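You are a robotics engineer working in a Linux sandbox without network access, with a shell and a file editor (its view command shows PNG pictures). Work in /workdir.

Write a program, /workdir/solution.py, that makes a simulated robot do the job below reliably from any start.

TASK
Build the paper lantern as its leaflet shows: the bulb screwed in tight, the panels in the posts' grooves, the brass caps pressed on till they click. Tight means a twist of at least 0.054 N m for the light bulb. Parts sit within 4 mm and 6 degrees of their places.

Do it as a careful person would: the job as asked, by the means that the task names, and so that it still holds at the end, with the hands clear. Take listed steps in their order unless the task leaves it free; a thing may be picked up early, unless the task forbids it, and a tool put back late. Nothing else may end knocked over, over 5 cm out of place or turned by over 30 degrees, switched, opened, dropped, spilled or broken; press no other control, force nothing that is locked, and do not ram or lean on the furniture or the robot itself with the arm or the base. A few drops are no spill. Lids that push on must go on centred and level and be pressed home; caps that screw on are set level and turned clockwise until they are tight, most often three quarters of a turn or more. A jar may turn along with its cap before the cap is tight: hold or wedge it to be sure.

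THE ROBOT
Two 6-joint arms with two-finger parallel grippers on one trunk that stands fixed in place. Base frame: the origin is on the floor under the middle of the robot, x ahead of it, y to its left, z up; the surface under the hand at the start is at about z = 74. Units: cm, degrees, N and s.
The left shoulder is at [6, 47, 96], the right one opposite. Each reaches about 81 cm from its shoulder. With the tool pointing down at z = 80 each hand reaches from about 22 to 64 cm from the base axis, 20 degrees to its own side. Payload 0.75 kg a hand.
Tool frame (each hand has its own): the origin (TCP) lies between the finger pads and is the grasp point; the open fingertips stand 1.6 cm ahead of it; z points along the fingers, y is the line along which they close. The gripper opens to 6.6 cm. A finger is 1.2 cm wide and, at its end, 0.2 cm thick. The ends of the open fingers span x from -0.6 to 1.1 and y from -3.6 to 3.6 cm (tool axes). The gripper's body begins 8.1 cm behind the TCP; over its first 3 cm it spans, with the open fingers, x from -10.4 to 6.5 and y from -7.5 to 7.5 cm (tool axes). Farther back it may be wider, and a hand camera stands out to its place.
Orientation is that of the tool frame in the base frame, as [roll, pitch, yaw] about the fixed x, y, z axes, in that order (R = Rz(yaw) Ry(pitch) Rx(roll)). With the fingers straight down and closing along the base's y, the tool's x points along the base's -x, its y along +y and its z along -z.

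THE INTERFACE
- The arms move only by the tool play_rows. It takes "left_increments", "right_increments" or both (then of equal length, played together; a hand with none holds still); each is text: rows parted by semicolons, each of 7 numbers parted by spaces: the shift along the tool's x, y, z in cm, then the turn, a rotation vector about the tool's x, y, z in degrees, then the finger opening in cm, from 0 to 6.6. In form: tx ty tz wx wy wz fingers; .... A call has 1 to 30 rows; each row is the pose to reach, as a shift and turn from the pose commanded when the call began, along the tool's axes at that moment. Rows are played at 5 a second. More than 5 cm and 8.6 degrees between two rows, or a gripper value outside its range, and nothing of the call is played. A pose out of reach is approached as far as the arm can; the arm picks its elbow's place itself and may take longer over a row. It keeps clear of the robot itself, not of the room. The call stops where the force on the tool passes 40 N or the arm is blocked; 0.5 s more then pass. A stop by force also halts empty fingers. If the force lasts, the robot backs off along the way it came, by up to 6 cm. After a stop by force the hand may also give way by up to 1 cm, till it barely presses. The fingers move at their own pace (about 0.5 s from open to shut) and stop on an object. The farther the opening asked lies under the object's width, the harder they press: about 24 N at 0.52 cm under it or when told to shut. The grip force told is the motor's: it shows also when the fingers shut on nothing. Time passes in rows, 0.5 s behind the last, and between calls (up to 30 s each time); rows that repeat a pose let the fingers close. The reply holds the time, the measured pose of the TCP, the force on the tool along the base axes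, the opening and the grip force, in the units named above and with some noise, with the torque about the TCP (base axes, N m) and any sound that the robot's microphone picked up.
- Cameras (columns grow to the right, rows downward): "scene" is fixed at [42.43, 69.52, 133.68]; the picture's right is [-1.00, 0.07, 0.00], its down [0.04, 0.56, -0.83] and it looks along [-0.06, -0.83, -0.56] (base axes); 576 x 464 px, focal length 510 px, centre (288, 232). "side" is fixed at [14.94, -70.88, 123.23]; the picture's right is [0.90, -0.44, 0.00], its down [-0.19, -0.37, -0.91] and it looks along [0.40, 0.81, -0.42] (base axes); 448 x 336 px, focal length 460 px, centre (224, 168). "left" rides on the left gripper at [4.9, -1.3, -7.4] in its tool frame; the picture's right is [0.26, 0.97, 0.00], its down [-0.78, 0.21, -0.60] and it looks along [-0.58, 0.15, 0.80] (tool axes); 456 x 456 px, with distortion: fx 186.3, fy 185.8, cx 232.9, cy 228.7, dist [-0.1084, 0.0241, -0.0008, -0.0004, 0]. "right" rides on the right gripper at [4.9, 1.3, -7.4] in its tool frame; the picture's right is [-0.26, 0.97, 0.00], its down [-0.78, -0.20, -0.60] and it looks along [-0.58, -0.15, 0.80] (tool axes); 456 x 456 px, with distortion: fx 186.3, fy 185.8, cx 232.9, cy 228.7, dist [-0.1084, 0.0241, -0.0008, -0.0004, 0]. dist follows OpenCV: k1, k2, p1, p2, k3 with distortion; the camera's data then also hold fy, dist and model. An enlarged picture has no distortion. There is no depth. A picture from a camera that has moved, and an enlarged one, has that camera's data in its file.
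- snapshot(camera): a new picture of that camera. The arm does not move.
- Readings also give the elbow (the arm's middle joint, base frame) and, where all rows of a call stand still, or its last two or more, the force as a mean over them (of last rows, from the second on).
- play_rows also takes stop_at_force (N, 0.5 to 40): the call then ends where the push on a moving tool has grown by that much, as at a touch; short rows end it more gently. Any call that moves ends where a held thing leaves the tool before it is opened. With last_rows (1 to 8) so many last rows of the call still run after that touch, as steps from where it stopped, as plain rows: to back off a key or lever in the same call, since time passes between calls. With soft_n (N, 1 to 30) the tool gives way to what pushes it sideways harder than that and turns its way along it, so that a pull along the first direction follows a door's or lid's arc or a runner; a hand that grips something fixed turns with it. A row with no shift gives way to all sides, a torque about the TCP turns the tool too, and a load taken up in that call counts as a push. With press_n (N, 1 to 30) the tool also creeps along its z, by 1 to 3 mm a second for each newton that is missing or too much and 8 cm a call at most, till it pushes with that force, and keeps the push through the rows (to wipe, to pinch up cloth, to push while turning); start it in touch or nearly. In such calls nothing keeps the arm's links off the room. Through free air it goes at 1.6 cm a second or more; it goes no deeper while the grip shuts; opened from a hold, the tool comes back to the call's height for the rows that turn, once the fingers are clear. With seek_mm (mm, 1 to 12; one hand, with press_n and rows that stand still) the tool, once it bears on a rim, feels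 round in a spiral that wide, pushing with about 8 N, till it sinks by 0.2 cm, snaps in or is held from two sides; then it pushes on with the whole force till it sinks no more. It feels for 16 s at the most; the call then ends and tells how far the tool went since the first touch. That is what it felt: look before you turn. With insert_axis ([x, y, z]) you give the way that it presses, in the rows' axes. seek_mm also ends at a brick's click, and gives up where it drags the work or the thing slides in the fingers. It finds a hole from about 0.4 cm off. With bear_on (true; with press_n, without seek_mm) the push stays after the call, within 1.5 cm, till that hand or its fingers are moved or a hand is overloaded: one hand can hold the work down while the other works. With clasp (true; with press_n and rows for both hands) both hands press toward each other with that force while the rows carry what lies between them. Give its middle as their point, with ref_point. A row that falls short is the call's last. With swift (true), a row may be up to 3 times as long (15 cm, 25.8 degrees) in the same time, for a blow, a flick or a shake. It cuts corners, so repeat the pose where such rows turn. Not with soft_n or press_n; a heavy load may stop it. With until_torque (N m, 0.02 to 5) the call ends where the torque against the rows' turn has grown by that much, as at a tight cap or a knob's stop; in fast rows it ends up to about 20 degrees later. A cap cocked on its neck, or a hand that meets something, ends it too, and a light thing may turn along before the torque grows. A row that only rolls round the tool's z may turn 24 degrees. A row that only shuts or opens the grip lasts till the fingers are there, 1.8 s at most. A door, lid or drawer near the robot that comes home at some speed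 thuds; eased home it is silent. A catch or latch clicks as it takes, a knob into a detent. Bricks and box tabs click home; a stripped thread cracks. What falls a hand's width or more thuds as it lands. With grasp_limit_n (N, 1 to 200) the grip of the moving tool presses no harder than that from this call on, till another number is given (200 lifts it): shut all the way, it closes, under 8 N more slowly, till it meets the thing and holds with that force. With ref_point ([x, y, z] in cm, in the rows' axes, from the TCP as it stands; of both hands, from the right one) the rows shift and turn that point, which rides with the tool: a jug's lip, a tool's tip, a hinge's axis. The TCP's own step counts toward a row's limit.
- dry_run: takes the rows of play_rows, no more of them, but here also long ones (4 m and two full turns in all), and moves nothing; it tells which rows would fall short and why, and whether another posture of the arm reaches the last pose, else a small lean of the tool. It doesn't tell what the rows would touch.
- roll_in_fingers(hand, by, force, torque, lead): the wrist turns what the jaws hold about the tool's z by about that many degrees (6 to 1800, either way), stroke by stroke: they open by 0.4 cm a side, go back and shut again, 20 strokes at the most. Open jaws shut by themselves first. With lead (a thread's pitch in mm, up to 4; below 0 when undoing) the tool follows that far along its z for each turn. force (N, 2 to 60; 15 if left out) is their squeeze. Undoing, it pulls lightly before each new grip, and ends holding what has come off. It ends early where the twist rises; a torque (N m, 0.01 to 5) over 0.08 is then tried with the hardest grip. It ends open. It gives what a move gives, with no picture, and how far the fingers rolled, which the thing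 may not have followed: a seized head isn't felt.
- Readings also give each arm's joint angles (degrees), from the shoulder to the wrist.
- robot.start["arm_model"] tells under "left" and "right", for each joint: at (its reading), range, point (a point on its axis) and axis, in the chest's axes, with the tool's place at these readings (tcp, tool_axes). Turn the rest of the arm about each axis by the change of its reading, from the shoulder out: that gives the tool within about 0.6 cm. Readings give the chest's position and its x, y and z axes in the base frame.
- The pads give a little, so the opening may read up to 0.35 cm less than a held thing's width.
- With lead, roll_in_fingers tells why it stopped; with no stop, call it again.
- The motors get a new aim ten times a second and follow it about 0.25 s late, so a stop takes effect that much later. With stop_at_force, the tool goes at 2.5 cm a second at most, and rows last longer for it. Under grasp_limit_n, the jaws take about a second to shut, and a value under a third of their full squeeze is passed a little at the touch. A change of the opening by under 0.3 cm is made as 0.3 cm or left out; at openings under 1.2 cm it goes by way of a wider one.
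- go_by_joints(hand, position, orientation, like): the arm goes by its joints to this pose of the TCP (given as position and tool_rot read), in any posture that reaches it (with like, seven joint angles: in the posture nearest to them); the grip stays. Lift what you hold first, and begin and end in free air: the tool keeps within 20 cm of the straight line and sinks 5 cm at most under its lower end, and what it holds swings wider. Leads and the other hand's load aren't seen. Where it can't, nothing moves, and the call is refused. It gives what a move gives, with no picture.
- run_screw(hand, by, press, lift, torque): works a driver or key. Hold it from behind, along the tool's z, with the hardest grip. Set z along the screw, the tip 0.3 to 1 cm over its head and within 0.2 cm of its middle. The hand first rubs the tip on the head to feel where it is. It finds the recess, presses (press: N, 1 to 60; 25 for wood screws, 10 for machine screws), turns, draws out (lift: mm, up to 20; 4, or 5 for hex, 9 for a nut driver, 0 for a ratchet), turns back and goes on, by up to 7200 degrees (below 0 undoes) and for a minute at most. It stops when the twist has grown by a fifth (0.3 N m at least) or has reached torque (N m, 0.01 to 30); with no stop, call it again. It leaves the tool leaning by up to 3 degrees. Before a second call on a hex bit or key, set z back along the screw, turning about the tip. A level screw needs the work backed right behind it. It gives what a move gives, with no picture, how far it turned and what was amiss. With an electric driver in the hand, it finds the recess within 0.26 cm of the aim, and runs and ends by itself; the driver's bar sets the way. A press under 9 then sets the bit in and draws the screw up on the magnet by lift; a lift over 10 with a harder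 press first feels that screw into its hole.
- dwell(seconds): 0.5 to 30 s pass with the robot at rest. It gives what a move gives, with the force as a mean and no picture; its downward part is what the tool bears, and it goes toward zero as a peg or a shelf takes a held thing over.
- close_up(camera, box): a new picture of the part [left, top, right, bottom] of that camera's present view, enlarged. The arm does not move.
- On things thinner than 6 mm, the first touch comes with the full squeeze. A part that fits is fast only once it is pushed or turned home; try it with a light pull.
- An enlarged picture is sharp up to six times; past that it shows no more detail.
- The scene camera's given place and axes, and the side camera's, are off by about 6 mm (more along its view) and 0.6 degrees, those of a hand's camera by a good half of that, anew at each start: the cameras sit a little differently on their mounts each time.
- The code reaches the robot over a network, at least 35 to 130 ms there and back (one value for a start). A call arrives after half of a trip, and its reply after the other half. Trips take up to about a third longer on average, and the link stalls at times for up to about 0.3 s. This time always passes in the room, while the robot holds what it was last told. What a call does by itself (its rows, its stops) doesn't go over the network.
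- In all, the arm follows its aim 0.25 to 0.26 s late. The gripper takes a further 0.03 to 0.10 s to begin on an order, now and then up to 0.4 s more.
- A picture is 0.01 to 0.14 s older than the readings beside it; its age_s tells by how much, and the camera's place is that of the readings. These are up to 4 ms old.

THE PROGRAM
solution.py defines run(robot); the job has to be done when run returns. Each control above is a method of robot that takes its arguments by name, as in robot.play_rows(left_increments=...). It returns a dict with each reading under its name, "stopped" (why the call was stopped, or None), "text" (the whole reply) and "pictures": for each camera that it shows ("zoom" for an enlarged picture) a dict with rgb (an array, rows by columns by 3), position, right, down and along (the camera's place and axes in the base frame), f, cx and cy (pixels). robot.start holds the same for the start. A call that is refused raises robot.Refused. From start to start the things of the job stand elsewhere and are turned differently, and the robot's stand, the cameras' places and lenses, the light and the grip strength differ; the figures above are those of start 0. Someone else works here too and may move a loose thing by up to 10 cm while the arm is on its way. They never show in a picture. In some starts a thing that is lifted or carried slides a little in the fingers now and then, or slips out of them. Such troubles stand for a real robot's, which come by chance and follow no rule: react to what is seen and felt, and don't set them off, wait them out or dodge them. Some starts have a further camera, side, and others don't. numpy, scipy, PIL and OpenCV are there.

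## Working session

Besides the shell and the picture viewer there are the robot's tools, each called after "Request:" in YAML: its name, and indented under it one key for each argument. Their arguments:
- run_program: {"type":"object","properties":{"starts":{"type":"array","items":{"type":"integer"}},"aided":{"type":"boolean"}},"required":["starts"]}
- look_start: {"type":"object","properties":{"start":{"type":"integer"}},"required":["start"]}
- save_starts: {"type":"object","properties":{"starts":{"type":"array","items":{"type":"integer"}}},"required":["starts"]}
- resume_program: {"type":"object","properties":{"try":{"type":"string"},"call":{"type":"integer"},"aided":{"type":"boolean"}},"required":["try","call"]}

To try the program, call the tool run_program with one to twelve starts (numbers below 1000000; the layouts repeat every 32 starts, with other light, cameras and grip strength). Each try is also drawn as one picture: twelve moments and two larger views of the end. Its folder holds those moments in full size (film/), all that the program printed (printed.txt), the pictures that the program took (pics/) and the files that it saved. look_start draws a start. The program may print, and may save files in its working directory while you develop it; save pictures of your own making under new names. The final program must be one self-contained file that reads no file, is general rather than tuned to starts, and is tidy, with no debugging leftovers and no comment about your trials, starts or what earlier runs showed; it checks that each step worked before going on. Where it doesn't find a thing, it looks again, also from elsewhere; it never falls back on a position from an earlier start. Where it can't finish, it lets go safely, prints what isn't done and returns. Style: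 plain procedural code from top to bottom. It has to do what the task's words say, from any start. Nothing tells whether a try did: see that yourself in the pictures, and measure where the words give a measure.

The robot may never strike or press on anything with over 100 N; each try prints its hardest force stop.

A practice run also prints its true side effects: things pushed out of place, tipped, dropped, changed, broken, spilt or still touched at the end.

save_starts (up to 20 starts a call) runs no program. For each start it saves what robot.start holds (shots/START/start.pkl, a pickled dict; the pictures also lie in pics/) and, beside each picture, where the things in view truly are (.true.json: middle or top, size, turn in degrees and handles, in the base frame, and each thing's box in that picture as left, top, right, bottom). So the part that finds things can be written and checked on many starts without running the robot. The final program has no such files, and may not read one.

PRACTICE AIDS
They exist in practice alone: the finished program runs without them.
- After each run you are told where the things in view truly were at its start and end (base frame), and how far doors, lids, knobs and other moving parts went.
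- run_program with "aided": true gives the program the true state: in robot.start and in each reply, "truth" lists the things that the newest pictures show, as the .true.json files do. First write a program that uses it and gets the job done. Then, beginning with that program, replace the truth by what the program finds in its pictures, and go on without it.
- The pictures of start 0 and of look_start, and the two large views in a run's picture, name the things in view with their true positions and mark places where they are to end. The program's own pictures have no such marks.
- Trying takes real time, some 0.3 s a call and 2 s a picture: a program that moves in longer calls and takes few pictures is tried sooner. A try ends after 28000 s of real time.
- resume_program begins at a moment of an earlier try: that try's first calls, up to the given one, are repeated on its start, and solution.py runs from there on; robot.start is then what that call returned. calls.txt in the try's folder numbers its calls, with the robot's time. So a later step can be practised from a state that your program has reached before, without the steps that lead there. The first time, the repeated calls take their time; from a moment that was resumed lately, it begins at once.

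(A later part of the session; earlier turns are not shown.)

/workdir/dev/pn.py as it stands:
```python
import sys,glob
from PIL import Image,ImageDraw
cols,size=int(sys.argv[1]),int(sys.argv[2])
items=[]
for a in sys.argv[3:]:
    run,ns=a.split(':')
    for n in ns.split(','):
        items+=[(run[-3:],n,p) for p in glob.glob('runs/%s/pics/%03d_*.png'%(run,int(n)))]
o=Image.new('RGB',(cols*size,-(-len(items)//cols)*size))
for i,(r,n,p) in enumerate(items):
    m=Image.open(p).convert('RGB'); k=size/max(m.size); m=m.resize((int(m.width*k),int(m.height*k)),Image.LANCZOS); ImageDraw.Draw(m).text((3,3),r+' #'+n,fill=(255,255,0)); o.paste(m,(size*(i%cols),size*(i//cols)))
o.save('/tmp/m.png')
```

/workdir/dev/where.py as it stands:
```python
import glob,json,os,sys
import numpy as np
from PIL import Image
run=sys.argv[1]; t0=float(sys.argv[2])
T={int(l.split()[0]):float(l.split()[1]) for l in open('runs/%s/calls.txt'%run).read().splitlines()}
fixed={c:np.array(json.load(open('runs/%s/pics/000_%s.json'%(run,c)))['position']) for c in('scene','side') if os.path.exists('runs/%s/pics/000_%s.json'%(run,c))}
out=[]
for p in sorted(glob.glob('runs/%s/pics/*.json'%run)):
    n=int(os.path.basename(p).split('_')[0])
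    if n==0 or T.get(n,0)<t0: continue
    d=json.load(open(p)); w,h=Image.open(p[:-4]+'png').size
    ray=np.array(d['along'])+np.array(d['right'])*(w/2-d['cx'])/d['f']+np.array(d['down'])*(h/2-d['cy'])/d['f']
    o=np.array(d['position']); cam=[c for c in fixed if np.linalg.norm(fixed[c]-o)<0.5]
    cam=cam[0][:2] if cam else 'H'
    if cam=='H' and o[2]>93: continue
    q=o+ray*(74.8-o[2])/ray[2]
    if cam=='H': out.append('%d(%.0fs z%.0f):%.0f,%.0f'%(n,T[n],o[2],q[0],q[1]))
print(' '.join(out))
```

Request:
run_program:
  starts: [226,227,228,229,230,231,232,233,234,235,236,237]

```text
start 226: the program ran to its end; ended at 1161 s after 706 calls; force stops 0; side effects: none; picture: runs/069_start226/film.png
truly, at the start (base frame, cm): lantern base middle [49.7, 3.8, 76.4], turned 143.0 degrees; lantern post middle [35.5, 23.3, 82.8], turned -90.0 degrees; lantern post middle [35.5, 18.1, 82.8], turned 90.0 degrees; lantern post middle [35.5, 12.9, 82.8], turned 0.0 degrees; lantern post middle [35.5, 7.7, 82.8], turned -90.0 degrees; paper panel middle [47.3, 20.0, 81.1], turned -90.0 degrees; paper panel middle [51.7, 20.0, 81.1], turned -90.0 degrees; paper panel middle [55.3, 20.0, 81.1], turned -90.0 degrees; paper panel middle [59.7, 20.0, 81.1], turned -90.0 degrees; lantern top frame middle [52.0, -16.2, 76.3], turned -97.0 degrees; light bulb middle [39.2, -13.3, 75.5], turned -69.0 degrees; brass post cap middle [31.2, -12.1, 74.8], turned 54.0 degrees; brass post cap middle [40.0, -20.6, 74.8], turned 67.0 degrees; brass post cap middle [62.8, -3.3, 74.8], turned -24.0 degrees; brass post cap middle [30.6, -4.7, 74.8], turned 25.0 degrees; yellow valve middle [36.6, -29.3, 78.2], turned -90.0 degrees
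truly, at the end (base frame, cm): lantern base middle [45.3, 6.5, 76.4], turned 179.0 degrees; lantern post middle [50.8, 11.8, 83.6], turned 179.0 degrees; lantern post middle [50.6, 1.0, 83.6], turned 90.0 degrees; lantern post middle [40.0, 11.9, 83.6], turned -91.0 degrees; lantern post middle [39.8, 1.1, 83.6], turned -1.0 degrees; paper panel middle [39.8, 6.6, 83.5], turned -91.0 degrees; paper panel middle [45.3, 11.9, 83.5], turned 179.0 degrees; paper panel middle [45.2, 1.0, 83.5], turned -1.0 degrees; paper panel middle [50.7, 6.4, 83.5], turned -91.0 degrees; lantern top frame middle [45.2, 6.5, 92.6], turned -91.0 degrees; light bulb middle [45.3, 6.5, 80.7], turned -89.0 degrees; brass post cap middle [40.0, 11.9, 92.7], turned -137.0 degrees; brass post cap middle [39.8, 1.1, 92.7], turned -76.0 degrees; brass post cap middle [50.6, 1.0, 92.7], turned -91.0 degrees; brass post cap middle [50.8, 11.8, 92.7], turned 86.0 degrees; tube shield middle [36.6, -34.8, 78.3], turned 90.0 degrees
The bulb holds against a twist of 0.32 N m.
The lantern is built.

start 227: the program ran to its end; ended at 1584 s after 893 calls; force stops 0; side effects: none; picture: runs/069_start227/film.png
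truly, at the start (base frame, cm): lantern base middle [53.0, -2.2, 76.4], turned 19.0 degrees; lantern post middle [30.5, 18.3, 82.8], turned -90.0 degrees; lantern post middle [30.5, 13.1, 82.8], turned 90.0 degrees; lantern post middle [30.5, 7.9, 82.8], turned 0.0 degrees; lantern post middle [30.5, 2.7, 82.8], turned -90.0 degrees; paper panel middle [42.3, 15.0, 81.1], turned -90.0 degrees; paper panel middle [46.7, 15.0, 81.1], turned -90.0 degrees; paper panel middle [50.3, 15.0, 81.1], turned -90.0 degrees; paper panel middle [54.7, 15.0, 81.1], turned -90.0 degrees; lantern top frame middle [53.3, -20.4, 76.3], turned -96.0 degrees; light bulb middle [39.3, 2.0, 75.5], turned 54.0 degrees; brass post cap middle [41.7, -17.3, 74.8], turned 153.0 degrees; brass post cap middle [36.2, -12.8, 74.8], turned -29.0 degrees; brass post cap middle [40.9, -9.5, 74.8], turned 121.0 degrees; brass post cap middle [39.1, -27.0, 74.8], turned 0.0 degrees; white valve middle [37.2, -34.3, 78.2], turned -90.0 degrees
truly, at the end (base frame, cm): lantern base middle [40.6, 1.1, 76.4], turned -1.0 degrees; lantern post middle [35.2, -4.2, 83.6], turned -1.0 degrees; lantern post middle [46.0, 6.4, 83.6], turned 180.0 degrees; lantern post middle [45.9, -4.4, 83.6], turned 89.0 degrees; lantern post middle [35.3, 6.5, 83.6], turned -90.0 degrees; paper panel middle [40.6, -4.4, 83.5], turned -1.0 degrees; paper panel middle [46.0, 1.0, 83.5], turned -91.0 degrees; paper panel middle [40.7, 6.5, 83.5], turned -1.0 degrees; paper panel middle [35.2, 1.2, 83.5], turned -91.0 degrees; lantern top frame middle [40.6, 1.0, 92.6], turned -91.0 degrees; light bulb middle [40.6, 1.1, 80.7], turned -16.0 degrees; brass post cap middle [45.9, -4.4, 92.7], turned -79.0 degrees; brass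 post cap middle [46.0, 6.3, 92.7], turned -82.0 degrees; brass post cap middle [35.2, -4.2, 92.7], turned 155.0 degrees; brass post cap middle [35.3, 6.5, 92.7], turned -91.0 degrees; yellow valve middle [31.6, -34.3, 78.2], turned -90.0 degrees
Trouble: bulb is no longer in the hand.
The bulb holds against a twist of 0.31 N m.
The lantern is built.

start 228: the program ran to its end; ended at 1215 s after 683 calls; force stops 0; side effects: none; picture: runs/069_start228/film.png
truly, at the start (base frame, cm): lantern base middle [47.7, 3.8, 76.4], turned -102.0 degrees; lantern post middle [35.5, 23.3, 82.8], turned -90.0 degrees; lantern post middle [35.5, 18.1, 82.8], turned 90.0 degrees; lantern post middle [35.5, 12.9, 82.8], turned 0.0 degrees; lantern post middle [35.5, 7.7, 82.8], turned -90.0 degrees; paper panel middle [47.3, 20.0, 81.1], turned -90.0 degrees; paper panel middle [51.7, 20.0, 81.1], turned -90.0 degrees; paper panel middle [55.3, 20.0, 81.1], turned -90.0 degrees; paper panel middle [59.7, 20.0, 81.1], turned -90.0 degrees; lantern top frame middle [48.7, -15.7, 76.3], turned -4.0 degrees; light bulb middle [60.3, 6.6, 75.5], turned -100.0 degrees; brass post cap middle [42.1, 23.9, 74.8], turned 54.0 degrees; brass post cap middle [32.2, -0.8, 74.8], turned 5.0 degrees; brass post cap middle [30.7, 3.2, 74.8], turned 84.0 degrees; brass post cap middle [34.1, -11.6, 74.8], turned 112.0 degrees; yellow valve middle [36.6, -29.3, 78.2], turned -90.0 degrees
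truly, at the end (base frame, cm): lantern base middle [45.9, 6.2, 76.4], turned -91.0 degrees; lantern post middle [51.4, 11.5, 83.6], turned 179.0 degrees; lantern post middle [51.1, 0.7, 83.6], turned 89.0 degrees; lantern post middle [40.6, 11.7, 83.6], turned -91.0 degrees; lantern post middle [40.3, 1.0, 83.6], turned -1.0 degrees; paper panel middle [45.9, 11.6, 83.5], turned -1.0 degrees; paper panel middle [40.4, 6.4, 83.5], turned 89.0 degrees; paper panel middle [51.2, 6.1, 83.5], turned -91.0 degrees; paper panel middle [45.7, 0.8, 83.5], turned -1.0 degrees; lantern top frame middle [45.8, 6.2, 92.6], turned 89.0 degrees; light bulb middle [45.9, 6.2, 80.7], turned -99.0 degrees; brass post cap middle [40.6, 11.7, 92.7], turned 119.0 degrees; brass post cap middle [51.3, 11.5, 92.7], turned 89.0 degrees; brass post cap middle [40.3, 1.0, 92.7], turned 150.0 degrees; brass post cap middle [51.1, 0.7, 92.7], turned -86.0 degrees; tube shield middle [36.6, -34.8, 78.3], turned 90.0 degrees
The bulb holds against a twist of 0.14 N m.
The lantern is built.

start 229: the program ran to its end; ended at 1097 s after 612 calls; force stops 0; side effects: none; picture: runs/069_start229/film.png
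truly, at the start (base frame, cm): lantern base middle [47.5, 8.6, 76.4], turned 99.0 degrees; lantern post middle [35.5, 28.3, 82.8], turned -90.0 degrees; lantern post middle [35.5, 23.1, 82.8], turned 90.0 degrees; lantern post middle [35.5, 17.9, 82.8], turned 0.0 degrees; lantern post middle [35.5, 12.7, 82.8], turned -90.0 degrees; paper panel middle [47.3, 25.0, 81.1], turned -90.0 degrees; paper panel middle [51.7, 25.0, 81.1], turned -90.0 degrees; paper panel middle [55.3, 25.0, 81.1], turned -90.0 degrees; paper panel middle [59.7, 25.0, 81.1], turned -90.0 degrees; lantern top frame middle [50.4, -13.2, 76.3], turned -177.0 degrees; light bulb middle [61.4, -4.5, 75.5], turned -105.0 degrees; brass post cap middle [67.2, 8.1, 74.8], turned 142.0 degrees; brass post cap middle [33.9, -4.3, 74.8], turned 4.0 degrees; brass post cap middle [29.9, 25.1, 74.8], turned 36.0 degrees; brass post cap middle [43.3, 20.2, 74.8], turned 136.0 degrees; yellow valve middle [36.6, -24.3, 78.2], turned -90.0 degrees
truly, at the end (base frame, cm): lantern base middle [44.9, 8.6, 76.4], turned 90.0 degrees; lantern post middle [39.5, 3.2, 83.6], turned 0.0 degrees; lantern post middle [50.3, 3.3, 83.6], turned 90.0 degrees; lantern post middle [39.5, 14.0, 83.6], turned -90.0 degrees; lantern post middle [50.2, 14.1, 83.6], turned -180.0 degrees; paper panel middle [50.3, 8.7, 83.5], turned -90.0 degrees; paper panel middle [39.5, 8.6, 83.5], turned -90.0 degrees; paper panel middle [44.8, 14.0, 83.5], turned -180.0 degrees; paper panel middle [44.9, 3.2, 83.5], turned 1.0 degrees; lantern top frame middle [44.9, 8.6, 92.6], turned -90.0 degrees; light bulb middle [44.9, 8.6, 80.7], turned -113.0 degrees; brass post cap middle [50.2, 3.3, 92.7], turned 83.0 degrees; brass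 post cap middle [39.5, 3.2, 92.7], turned -157.0 degrees; brass post cap middle [39.5, 13.9, 92.7], turned 171.0 degrees; brass post cap middle [50.2, 14.1, 92.7], turned 61.0 degrees; tube shield middle [36.6, -29.8, 78.3], turned 90.0 degrees
The bulb holds against a twist of 0.26 N m.
The lantern is built.

start 230: the program ran to its end; ended at 1230 s after 741 calls; force stops 0; side effects: none; picture: runs/069_start230/film.png
truly, at the start (base frame, cm): lantern base middle [49.7, 3.4, 76.4], turned 61.0 degrees; lantern post middle [35.5, 23.3, 82.8], turned -90.0 degrees; lantern post middle [35.5, 18.1, 82.8], turned 90.0 degrees; lantern post middle [35.5, 12.9, 82.8], turned 0.0 degrees; lantern post middle [35.5, 7.7, 82.8], turned -90.0 degrees; paper panel middle [47.3, 20.0, 81.1], turned -90.0 degrees; paper panel middle [51.7, 20.0, 81.1], turned -90.0 degrees; paper panel middle [55.3, 20.0, 81.1], turned -90.0 degrees; paper panel middle [59.7, 20.0, 81.1], turned -90.0 degrees; lantern top frame middle [53.3, -14.9, 76.3], turned -90.0 degrees; light bulb middle [35.5, -14.0, 75.5], turned -178.0 degrees; brass post cap middle [42.8, -20.8, 74.8], turned -126.0 degrees; brass post cap middle [28.7, 7.7, 74.8], turned -66.0 degrees; brass post cap middle [63.8, -7.2, 74.8], turned 177.0 degrees; brass post cap middle [34.2, -6.2, 74.8], turned 75.0 degrees; yellow valve middle [36.6, -29.3, 78.2], turned -90.0 degrees
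truly, at the end (base frame, cm): lantern base middle [45.7, 6.6, 76.4], turned 91.0 degrees; lantern post middle [51.0, 12.1, 83.6], turned -180.0 degrees; lantern post middle [51.1, 1.3, 83.6], turned 91.0 degrees; lantern post middle [40.2, 12.0, 83.6], turned -90.0 degrees; lantern post middle [40.3, 1.1, 83.6], turned 0.0 degrees; paper panel middle [45.7, 1.2, 83.5], turned 1.0 degrees; paper panel middle [40.3, 6.6, 83.5], turned -90.0 degrees; paper panel middle [45.6, 12.1, 83.5], turned 1.0 degrees; paper panel middle [51.1, 6.7, 83.5], turned -89.0 degrees; lantern top frame middle [45.7, 6.6, 92.6], turned -89.0 degrees; light bulb middle [45.7, 6.6, 80.7], turned -62.0 degrees; brass post cap middle [40.3, 1.0, 92.7], turned 153.0 degrees; brass post cap middle [51.1, 12.1, 92.7], turned 106.0 degrees; brass post cap middle [51.1, 1.3, 92.7], turned -110.0 degrees; brass post cap middle [40.2, 12.0, 92.7], turned -178.0 degrees; tube shield middle [36.6, -34.8, 78.3], turned 90.0 degrees
The bulb holds against a twist of 0.20 N m.
Trouble: cap 4 lies the other way round in the hand.
Trouble: panel 4 is not seen at its seat.
The lantern is built.

start 231: the program ran to its end; ended at 1161 s after 674 calls; force stops 1, the hardest at 45 N; side effects: none; picture: runs/069_start231/film.png
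truly, at the start (base frame, cm): lantern base middle [53.5, -0.7, 76.4], turned -102.0 degrees; lantern post middle [30.5, 18.3, 82.8], turned -90.0 degrees; lantern post middle [30.5, 13.1, 82.8], turned 90.0 degrees; lantern post middle [30.5, 7.9, 82.8], turned 0.0 degrees; lantern post middle [30.5, 2.7, 82.8], turned -90.0 degrees; paper panel middle [42.3, 15.0, 81.1], turned -90.0 degrees; paper panel middle [46.7, 15.0, 81.1], turned -90.0 degrees; paper panel middle [50.3, 15.0, 81.1], turned -90.0 degrees; paper panel middle [54.7, 15.0, 81.1], turned -90.0 degrees; lantern top frame middle [53.0, -18.8, 76.3], turned 165.0 degrees; light bulb middle [38.1, -6.9, 75.5], turned -29.0 degrees; brass post cap middle [26.0, -10.4, 74.8], turned -139.0 degrees; brass post cap middle [39.4, -21.5, 74.8], turned -105.0 degrees; brass post cap middle [54.7, -31.3, 74.8], turned 137.0 degrees; brass post cap middle [36.8, -27.0, 74.8], turned -16.0 degrees; yellow valve middle [31.6, -34.3, 78.2], turned -90.0 degrees
truly, at the end (base frame, cm): lantern base middle [40.1, 1.8, 76.4], turned -91.0 degrees; lantern post middle [34.6, -3.5, 83.6], turned -1.0 degrees; lantern post middle [45.7, 7.2, 83.6], turned 179.0 degrees; lantern post middle [45.4, -3.7, 83.6], turned 89.0 degrees; lantern post middle [34.8, 7.4, 83.6], turned -91.0 degrees; paper panel middle [40.1, -3.6, 83.5], turned -1.0 degrees; paper panel middle [34.7, 2.0, 83.5], turned -91.0 degrees; paper panel middle [45.6, 1.7, 83.5], turned -91.0 degrees; paper panel middle [40.2, 7.2, 83.5], turned -1.0 degrees; lantern top frame middle [40.1, 1.8, 92.6], turned -91.0 degrees; light bulb middle [40.1, 1.8, 80.7], turned -70.0 degrees; brass post cap middle [34.5, -3.5, 92.7], turned -95.0 degrees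; brass post cap middle [34.8, 7.4, 92.7], turned -180.0 degrees; brass post cap middle [45.7, 7.2, 92.7], turned -88.0 degrees; brass post cap middle [45.4, -3.7, 92.7], turned -49.0 degrees; yellow valve middle [31.6, -34.3, 78.2], turned -90.0 degrees
The bulb holds against a twist of 0.15 N m.
The lantern is built.

start 232: the program ran to its end; ended at 1008 s after 610 calls; force stops 0; side effects: none; picture: runs/069_start232/film.png
truly, at the start (base frame, cm): lantern base middle [53.7, -17.5, 76.4], turned -133.0 degrees; lantern post middle [35.5, 3.3, 82.8], turned -90.0 degrees; lantern post middle [35.5, -1.9, 82.8], turned 90.0 degrees; lantern post middle [35.5, -7.1, 82.8], turned 0.0 degrees; lantern post middle [35.5, -12.3, 82.8], turned -90.0 degrees; paper panel middle [47.3, 0.0, 81.1], turned -90.0 degrees; paper panel middle [51.7, 0.0, 81.1], turned -90.0 degrees; paper panel middle [55.3, 0.0, 81.1], turned -90.0 degrees; paper panel middle [59.7, 0.0, 81.1], turned -90.0 degrees; lantern top frame middle [57.8, -38.6, 76.3], turned -89.0 degrees; light bulb middle [42.1, -38.6, 75.5], turned -156.0 degrees; brass post cap middle [41.7, -0.4, 74.8], turned -117.0 degrees; brass post cap middle [30.1, 7.8, 74.8], turned -2.0 degrees; brass post cap middle [39.6, -19.5, 74.8], turned -23.0 degrees; brass post cap middle [38.3, -31.6, 74.8], turned -142.0 degrees; carousel platter middle [49.5, 21.5, 76.3], turned -90.0 degrees
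truly, at the end (base frame, cm): lantern base middle [43.6, -21.4, 76.4], turned -136.0 degrees; lantern post middle [43.4, -29.0, 83.6], turned 44.0 degrees; lantern post middle [35.9, -21.2, 83.6], turned -46.0 degrees; lantern post middle [51.3, -21.5, 83.6], turned 134.0 degrees; lantern post middle [43.8, -13.7, 83.6], turned -136.0 degrees; paper panel middle [47.5, -17.6, 83.5], turned 134.0 degrees; paper panel middle [39.9, -17.5, 83.5], turned -136.0 degrees; paper panel middle [39.7, -25.1, 83.5], turned 134.0 degrees; paper panel middle [47.4, -25.3, 83.5], turned -136.0 degrees; lantern top frame middle [43.6, -21.4, 92.6], turned -46.0 degrees; light bulb middle [43.6, -21.4, 80.7], turned -55.0 degrees; brass post cap middle [35.9, -21.2, 92.7], turned 179.0 degrees; brass post cap middle [43.8, -13.7, 92.7], turned 95.0 degrees; brass post cap middle [43.4, -29.0, 92.7], turned -136.0 degrees; brass post cap middle [51.3, -21.5, 92.7], turned -63.0 degrees
The bulb holds against a twist of 0.31 N m.
The lantern is built.

start 233: the program ran to its end; ended at 1099 s after 655 calls; force stops 0; side effects: none; picture: runs/069_start233/film.png
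truly, at the start (base frame, cm): lantern base middle [56.0, -16.3, 76.4], turned -125.0 degrees; lantern post middle [35.5, 3.3, 82.8], turned -90.0 degrees; lantern post middle [35.5, -1.9, 82.8], turned 90.0 degrees; lantern post middle [35.5, -7.1, 82.8], turned 0.0 degrees; lantern post middle [35.5, -12.3, 82.8], turned -90.0 degrees; paper panel middle [47.3, 0.0, 81.1], turned -90.0 degrees; paper panel middle [51.7, 0.0, 81.1], turned -90.0 degrees; paper panel middle [55.3, 0.0, 81.1], turned -90.0 degrees; paper panel middle [59.7, 0.0, 81.1], turned -90.0 degrees; lantern top frame middle [52.6, -35.4, 76.3], turned -96.0 degrees; light bulb middle [38.5, -26.8, 75.5], turned -121.0 degrees; brass post cap middle [41.8, -11.8, 74.8], turned -69.0 degrees; brass post cap middle [42.4, 5.2, 74.8], turned -109.0 degrees; brass post cap middle [34.2, 11.9, 74.8], turned 117.0 degrees; brass post cap middle [42.2, -1.0, 74.8], turned 20.0 degrees; white valve middle [42.2, -49.3, 78.2], turned -90.0 degrees
truly, at the end (base frame, cm): lantern base middle [35.9, -27.3, 76.4], turned -109.0 degrees; lantern post middle [32.5, -20.5, 83.6], turned -108.0 degrees; lantern post middle [39.3, -34.1, 83.6], turned 72.0 degrees; lantern post middle [29.0, -30.7, 83.6], turned -19.0 degrees; lantern post middle [42.8, -23.9, 83.6], turned 161.0 degrees; paper panel middle [41.0, -29.0, 83.5], turned -109.0 degrees; paper panel middle [37.6, -22.2, 83.5], turned 162.0 degrees; paper panel middle [30.8, -25.6, 83.5], turned -109.0 degrees; paper panel middle [34.1, -32.4, 83.5], turned 162.0 degrees; lantern top frame middle [35.9, -27.3, 92.6], turned -19.0 degrees; light bulb middle [35.9, -27.3, 80.7], turned -116.0 degrees; brass post cap middle [29.0, -30.7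, 92.7], turned 162.0 degrees; brass post cap middle [39.3, -34.1, 92.7], turned -91.0 degrees; brass post cap middle [32.5, -20.5, 92.7], turned 88.0 degrees; brass post cap middle [42.8, -23.9, 92.7], turned 113.0 degrees
The bulb holds against a twist of 0.30 N m.
The lantern is built.

start 234: the program ran to its end; ended at 1140 s after 657 calls; force stops 0; side effects: none; picture: runs/069_start234/film.png
truly, at the start (base frame, cm): lantern base middle [47.3, 0.6, 76.4], turned -175.0 degrees; lantern post middle [30.5, 18.3, 82.8], turned -90.0 degrees; lantern post middle [30.5, 13.1, 82.8], turned 90.0 degrees; lantern post middle [30.5, 7.9, 82.8], turned 0.0 degrees; lantern post middle [30.5, 2.7, 82.8], turned -90.0 degrees; paper panel middle [42.3, 15.0, 81.1], turned -90.0 degrees; paper panel middle [46.7, 15.0, 81.1], turned -90.0 degrees; paper panel middle [50.3, 15.0, 81.1], turned -90.0 degrees; paper panel middle [54.7, 15.0, 81.1], turned -90.0 degrees; lantern top frame middle [47.7, -21.9, 76.3], turned -19.0 degrees; light bulb middle [31.4, -8.0, 75.5], turned -84.0 degrees; brass post cap middle [30.0, 26.5, 74.8], turned -31.0 degrees; brass post cap middle [35.3, 5.5, 74.8], turned -87.0 degrees; brass post cap middle [37.6, -10.3, 74.8], turned 100.0 degrees; brass post cap middle [53.8, -10.2, 74.8], turned -179.0 degrees; yellow valve middle [31.6, -34.2, 78.2], turned -90.0 degrees
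truly, at the end (base frame, cm): lantern base middle [32.5, -9.4, 76.4], turned -151.0 degrees; lantern post middle [25.2, -7.3, 83.6], turned -61.0 degrees; lantern post middle [30.5, -16.8, 83.6], turned 29.0 degrees; lantern post middle [39.9, -11.5, 83.6], turned 119.0 degrees; lantern post middle [34.6, -2.1, 83.6], turned -151.0 degrees; paper panel middle [35.1, -14.1, 83.5], turned -151.0 degrees; paper panel middle [29.9, -4.7, 83.5], turned -151.0 degrees; paper panel middle [37.2, -6.8, 83.5], turned -61.0 degrees; paper panel middle [27.8, -12.0, 83.5], turned -61.0 degrees; lantern top frame middle [32.5, -9.3, 92.6], turned 119.0 degrees; light bulb middle [32.5, -9.4, 80.7], turned -67.0 degrees; brass post cap middle [34.6, -2.1, 92.7], turned 78.0 degrees; brass post cap middle [25.2, -7.3, 92.7], turned 100.0 degrees; brass post cap middle [39.8, -11.5, 92.7], turned -61.0 degrees; brass post cap middle [30.5, -16.8, 92.7], turned -90.0 degrees; yellow valve middle [31.6, -34.2, 78.2], turned -90.0 degrees
The bulb holds against a twist of 0.26 N m.
The lantern is built.

start 235: the program ran to its end; ended at 1272 s after 752 calls; force stops 0; side effects: none; picture: runs/069_start235/film.png
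truly, at the start (base frame, cm): lantern base middle [52.7, 3.0, 76.4], turned 27.0 degrees; lantern post middle [35.5, 23.3, 82.8], turned -90.0 degrees; lantern post middle [35.5, 18.1, 82.8], turned 90.0 degrees; lantern post middle [35.5, 12.9, 82.8], turned 0.0 degrees; lantern post middle [35.5, 7.7, 82.8], turned -90.0 degrees; paper panel middle [47.3, 20.0, 81.1], turned -90.0 degrees; paper panel middle [51.7, 20.0, 81.1], turned -90.0 degrees; paper panel middle [55.3, 20.0, 81.1], turned -90.0 degrees; paper panel middle [59.7, 20.0, 81.1], turned -90.0 degrees; lantern top frame middle [58.6, -17.8, 76.3], turned -104.0 degrees; light bulb middle [31.4, -21.2, 75.5], turned -94.0 degrees; brass post cap middle [43.3, -9.9, 74.8], turned -25.0 degrees; brass post cap middle [34.1, -9.7, 74.8], turned -156.0 degrees; brass post cap middle [40.7, 1.0, 74.8], turned -93.0 degrees; brass post cap middle [44.3, -21.7, 74.8], turned -77.0 degrees; yellow valve middle [36.6, -29.3, 78.2], turned -90.0 degrees
truly, at the end (base frame, cm): lantern base middle [45.4, 6.6, 76.4], turned -1.0 degrees; lantern post middle [50.8, 11.9, 83.6], turned 179.0 degrees; lantern post middle [50.7, 1.1, 83.6], turned 89.0 degrees; lantern post middle [40.0, 12.1, 83.6], turned -91.0 degrees; lantern post middle [39.9, 1.3, 83.6], turned -1.0 degrees; paper panel middle [50.8, 6.5, 83.5], turned -91.0 degrees; paper panel middle [45.4, 12.0, 83.5], turned 179.0 degrees; paper panel middle [39.9, 6.8, 83.5], turned -91.0 degrees; paper panel middle [45.3, 1.2, 83.5], turned -1.0 degrees; lantern top frame middle [45.4, 6.6, 92.6], turned -90.0 degrees; light bulb middle [45.4, 6.6, 80.7], turned -82.0 degrees; brass post cap middle [50.7, 1.1, 92.7], turned -107.0 degrees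; brass post cap middle [39.9, 1.3, 92.7], turned 15.0 degrees; brass post cap middle [40.0, 12.1, 92.7], turned -116.0 degrees; brass post cap middle [50.8, 11.9, 92.7], turned 90.0 degrees; tube shield middle [36.6, -34.8, 78.3], turned 90.0 degrees
Trouble: cap 3 has moved.
The bulb holds against a twist of 0.33 N m.
Trouble: cap 2 is not where it was.
The lantern is built.

start 236: the program ran to its end; ended at 1168 s after 660 calls; force stops 0; side effects: none; picture: runs/069_start236/film.png
truly, at the start (base frame, cm): lantern base middle [51.8, -2.5, 76.4], turned 150.0 degrees; lantern post middle [30.5, 18.3, 82.8], turned -90.0 degrees; lantern post middle [30.5, 13.1, 82.8], turned 90.0 degrees; lantern post middle [30.5, 7.9, 82.8], turned 0.0 degrees; lantern post middle [30.5, 2.7, 82.8], turned -90.0 degrees; paper panel middle [42.3, 15.0, 81.1], turned -90.0 degrees; paper panel middle [46.7, 15.0, 81.1], turned -90.0 degrees; paper panel middle [50.3, 15.0, 81.1], turned -90.0 degrees; paper panel middle [54.7, 15.0, 81.1], turned -90.0 degrees; lantern top frame middle [54.6, -23.7, 76.3], turned -98.0 degrees; light bulb middle [36.7, -28.2, 75.5], turned -79.0 degrees; brass post cap middle [36.0, 8.3, 74.8], turned 7.0 degrees; brass post cap middle [32.1, -17.7, 74.8], turned 87.0 degrees; brass post cap middle [36.4, -0.3, 74.8], turned -51.0 degrees; brass post cap middle [35.2, -9.4, 74.8], turned 171.0 degrees; white valve middle [37.2, -34.3, 78.2], turned -90.0 degrees
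truly, at the end (base frame, cm): lantern base middle [39.9, -2.5, 76.4], turned 178.0 degrees; lantern post middle [34.3, -7.8, 83.6], turned -2.0 degrees; lantern post middle [45.4, 2.7, 83.6], turned 178.0 degrees; lantern post middle [45.1, -8.2, 83.6], turned 88.0 degrees; lantern post middle [34.6, 3.1, 83.6], turned -92.0 degrees; paper panel middle [40.0, 2.9, 83.5], turned -3.0 degrees; paper panel middle [34.5, -2.3, 83.5], turned -91.0 degrees; paper panel middle [39.8, -7.9, 83.5], turned -2.0 degrees; paper panel middle [45.2, -2.8, 83.5], turned -92.0 degrees; lantern top frame middle [39.9, -2.5, 92.6], turned 88.0 degrees; light bulb middle [39.9, -2.5, 80.7], turned -73.0 degrees; brass post cap middle [34.6, 3.2, 92.7], turned 52.0 degrees; brass post cap middle [34.3, -7.8, 92.7], turned -180.0 degrees; brass post cap middle [45.1, -8.2, 92.7], turned -91.0 degrees; brass post cap middle [45.4, 2.7, 92.7], turned -94.0 degrees; yellow valve middle [31.6, -34.3, 78.2], turned -90.0 degrees
The bulb holds against a twist of 0.22 N m.
The lantern is built.

start 237: the program ran to its end; ended at 1187 s after 683 calls; force stops 0; side effects: none; picture: runs/069_start237/film.png
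truly, at the start (base frame, cm): lantern base middle [50.0, -0.4, 76.4], turned 179.0 degrees; lantern post middle [35.5, 23.3, 82.8], turned -90.0 degrees; lantern post middle [35.5, 18.1, 82.8], turned 90.0 degrees; lantern post middle [35.5, 12.9, 82.8], turned 0.0 degrees; lantern post middle [35.5, 7.7, 82.8], turned -90.0 degrees; paper panel middle [47.3, 20.0, 81.1], turned -90.0 degrees; paper panel middle [51.7, 20.0, 81.1], turned -90.0 degrees; paper panel middle [55.3, 20.0, 81.1], turned -90.0 degrees; paper panel middle [59.7, 20.0, 81.1], turned -90.0 degrees; lantern top frame middle [53.1, -17.3, 76.3], turned 9.0 degrees; light bulb middle [29.3, -25.6, 75.5], turned -150.0 degrees; brass post cap middle [30.6, 0.2, 74.8], turned 121.0 degrees; brass post cap middle [37.6, 1.0, 74.8], turned 24.0 degrees; brass post cap middle [28.3, 15.4, 74.8], turned 30.0 degrees; brass post cap middle [62.3, -5.6, 74.8], turned 78.0 degrees; yellow valve middle [36.6, -29.3, 78.2], turned -90.0 degrees
truly, at the end (base frame, cm): lantern base middle [45.1, 7.1, 76.4], turned 179.0 degrees; lantern post middle [39.8, 12.6, 83.6], turned -91.0 degrees; lantern post middle [50.4, 1.6, 83.6], turned 89.0 degrees; lantern post middle [50.6, 12.4, 83.6], turned 179.0 degrees; lantern post middle [39.6, 1.8, 83.6], turned -1.0 degrees; paper panel middle [45.2, 12.5, 83.5], turned -1.0 degrees; paper panel middle [50.5, 7.0, 83.5], turned -91.0 degrees; paper panel middle [39.7, 7.2, 83.5], turned -91.0 degrees; paper panel middle [45.0, 1.7, 83.5], turned -1.0 degrees; lantern top frame middle [45.1, 7.1, 92.6], turned 89.0 degrees; light bulb middle [45.1, 7.1, 80.7], turned -68.0 degrees; brass post cap middle [39.8, 12.6, 92.7], turned 103.0 degrees; brass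 post cap middle [50.4, 1.6, 92.7], turned -91.0 degrees; brass post cap middle [50.6, 12.4, 92.7], turned 120.0 degrees; brass post cap middle [39.5, 1.7, 92.7], turned -72.0 degrees; tube shield middle [36.6, -34.8, 78.3], turned 90.0 degrees
Trouble: no free way.
The bulb holds against a twist of 0.33 N m.
The lantern is built.
```

```bash
cd /workdir && md5sum solution.py /tmp/solution_069.py runs/069_start237/solution.py && grep -n "open(\|pickle\|truth\|imread\|np.load" solution.py; grep -n "^import\|^from" solution.py; grep -H Trouble runs/069_start*/printed.txt; python3 dev/where.py 069_start227 0 | tr ' ' '\n' | head -90 | tr '\n' ' '
```

```text
af776b02ab5c949f12260aff072fb5d3  solution.py
af776b02ab5c949f12260aff072fb5d3  /tmp/solution_069.py
af776b02ab5c949f12260aff072fb5d3  runs/069_start237/solution.py
7:import itertools
9:import cv2
10:import numpy as np
11:from scipy.sparse.csgraph import dijkstra
12:from scipy.spatial import cKDTree
13:from scipy.spatial.transform import Rotation
runs/069_start227/printed.txt:Trouble: bulb is no longer in the hand.
runs/069_start230/printed.txt:Trouble: cap 4 lies the other way round in the hand.
runs/069_start230/printed.txt:Trouble: panel 4 is not seen at its seat.
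runs/069_start235/printed.txt:Trouble: cap 3 has moved.
runs/069_start235/printed.txt:Trouble: cap 2 is not where it was.
runs/069_start237/printed.txt:Trouble: no free way.
58(127s z83):49,-0 64(141s z84):55,-7 82(160s z91):20,14 85(164s z90):17,25 110(246s z88):39,2 117(257s z88):39,2 122(265s z88):39,4 127(272s z88):37,5 132(276s z88):30,-17 137(286s z88):27,-16 140(288s z87):50,-2 145(294s z83):58,3 147(295s z83):59,5 149(299s z82):59,5 152(306s z82):60,7 154(307s z82):59,8 156(311s z82):58,8 158(313s z82):58,8 166(325s z89):44,-2 171(338s z85):47,6 173(339s z85):44,6 175(342s z85):42,6 182(352s z89):26,-16 187(361s z89):26,-17 189(363s z88):-2,108 192(369s z85):19,54 196(374s z88):40,16 213(402s z90):41,-1 221(413s z90):41,-1 228(424s z90):41,-1 236(435s z90):41,-1 243(444s z90):41,-1 251(454s z89):41,-1 258(463s z89):41,-1 266(473s z89):41,-1 279(503s z90):41,-1 294(523s z90):41,-1 304(544s z89):42,-1 308(548s z89):29,18 314(555s z91):30,49 317(559s z89):48,47 324(576s z87):44,32 328(587s z90):45,14 333(593s z92):29,7 340(600s z92):27,-28 
```

View /workdir/runs/069_start230/film.png

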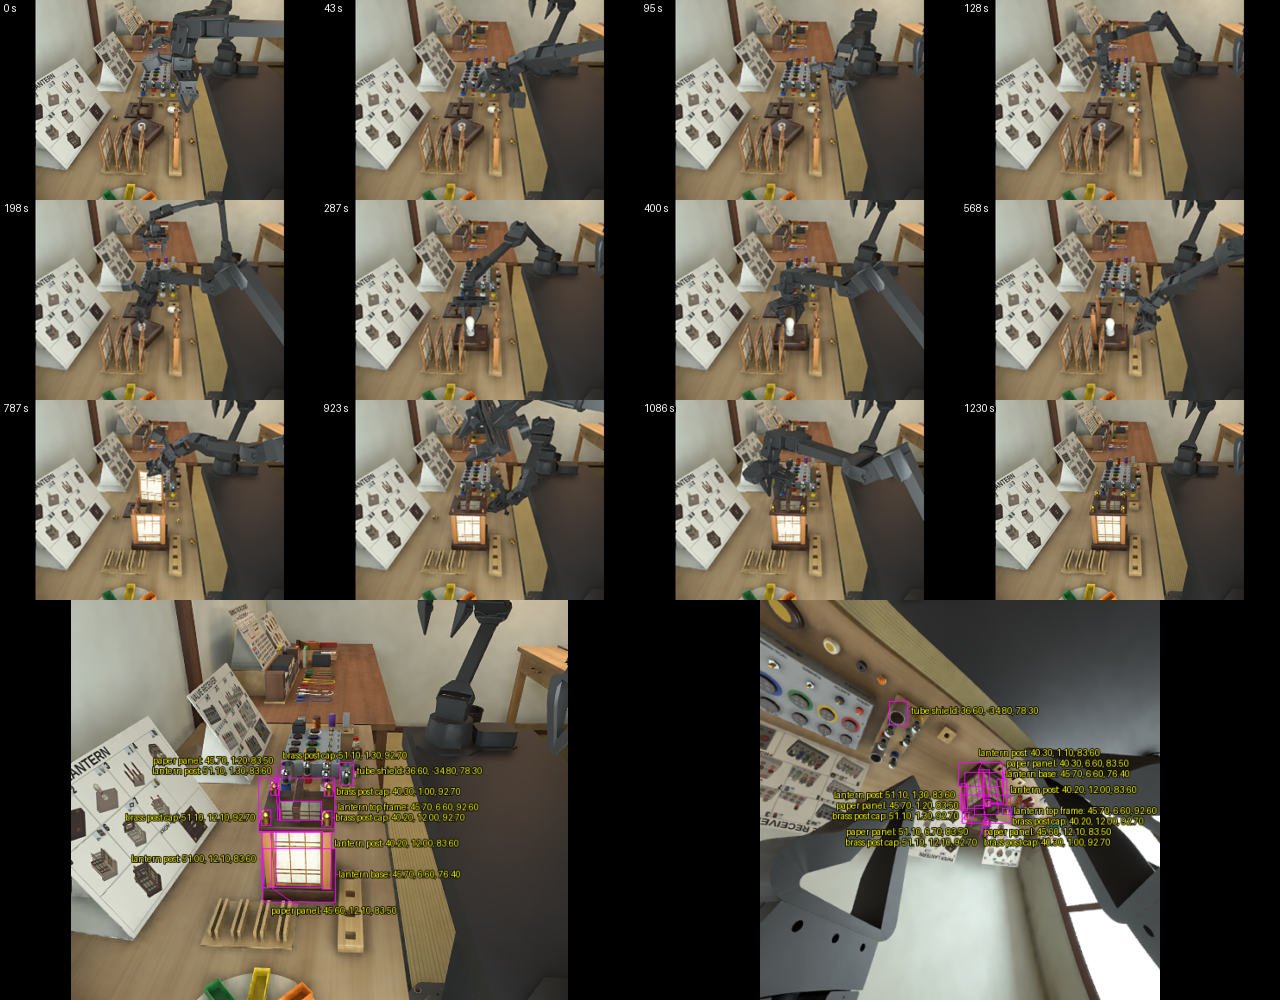

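```bash
cd /workdir && python3 dev/pn.py 8 170 069_start227:$(seq -s, 108 198)
```

```text
(no output)
```

View /tmp/m.png

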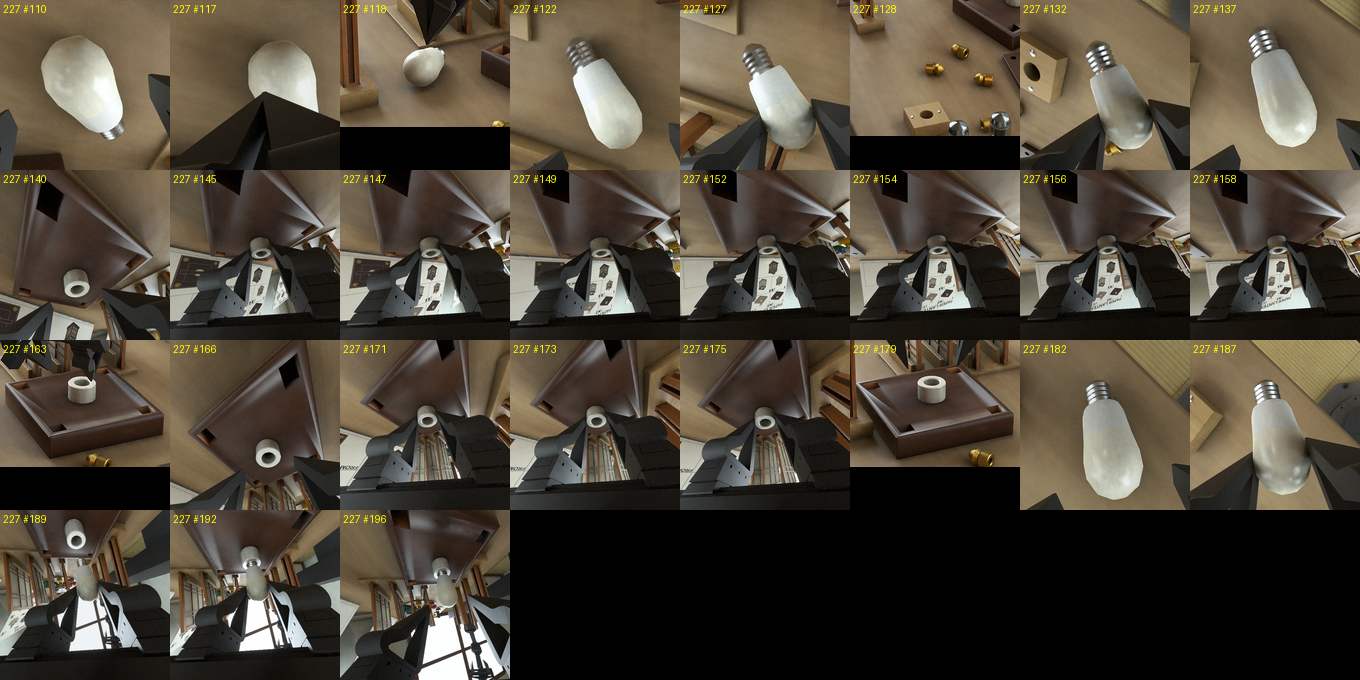

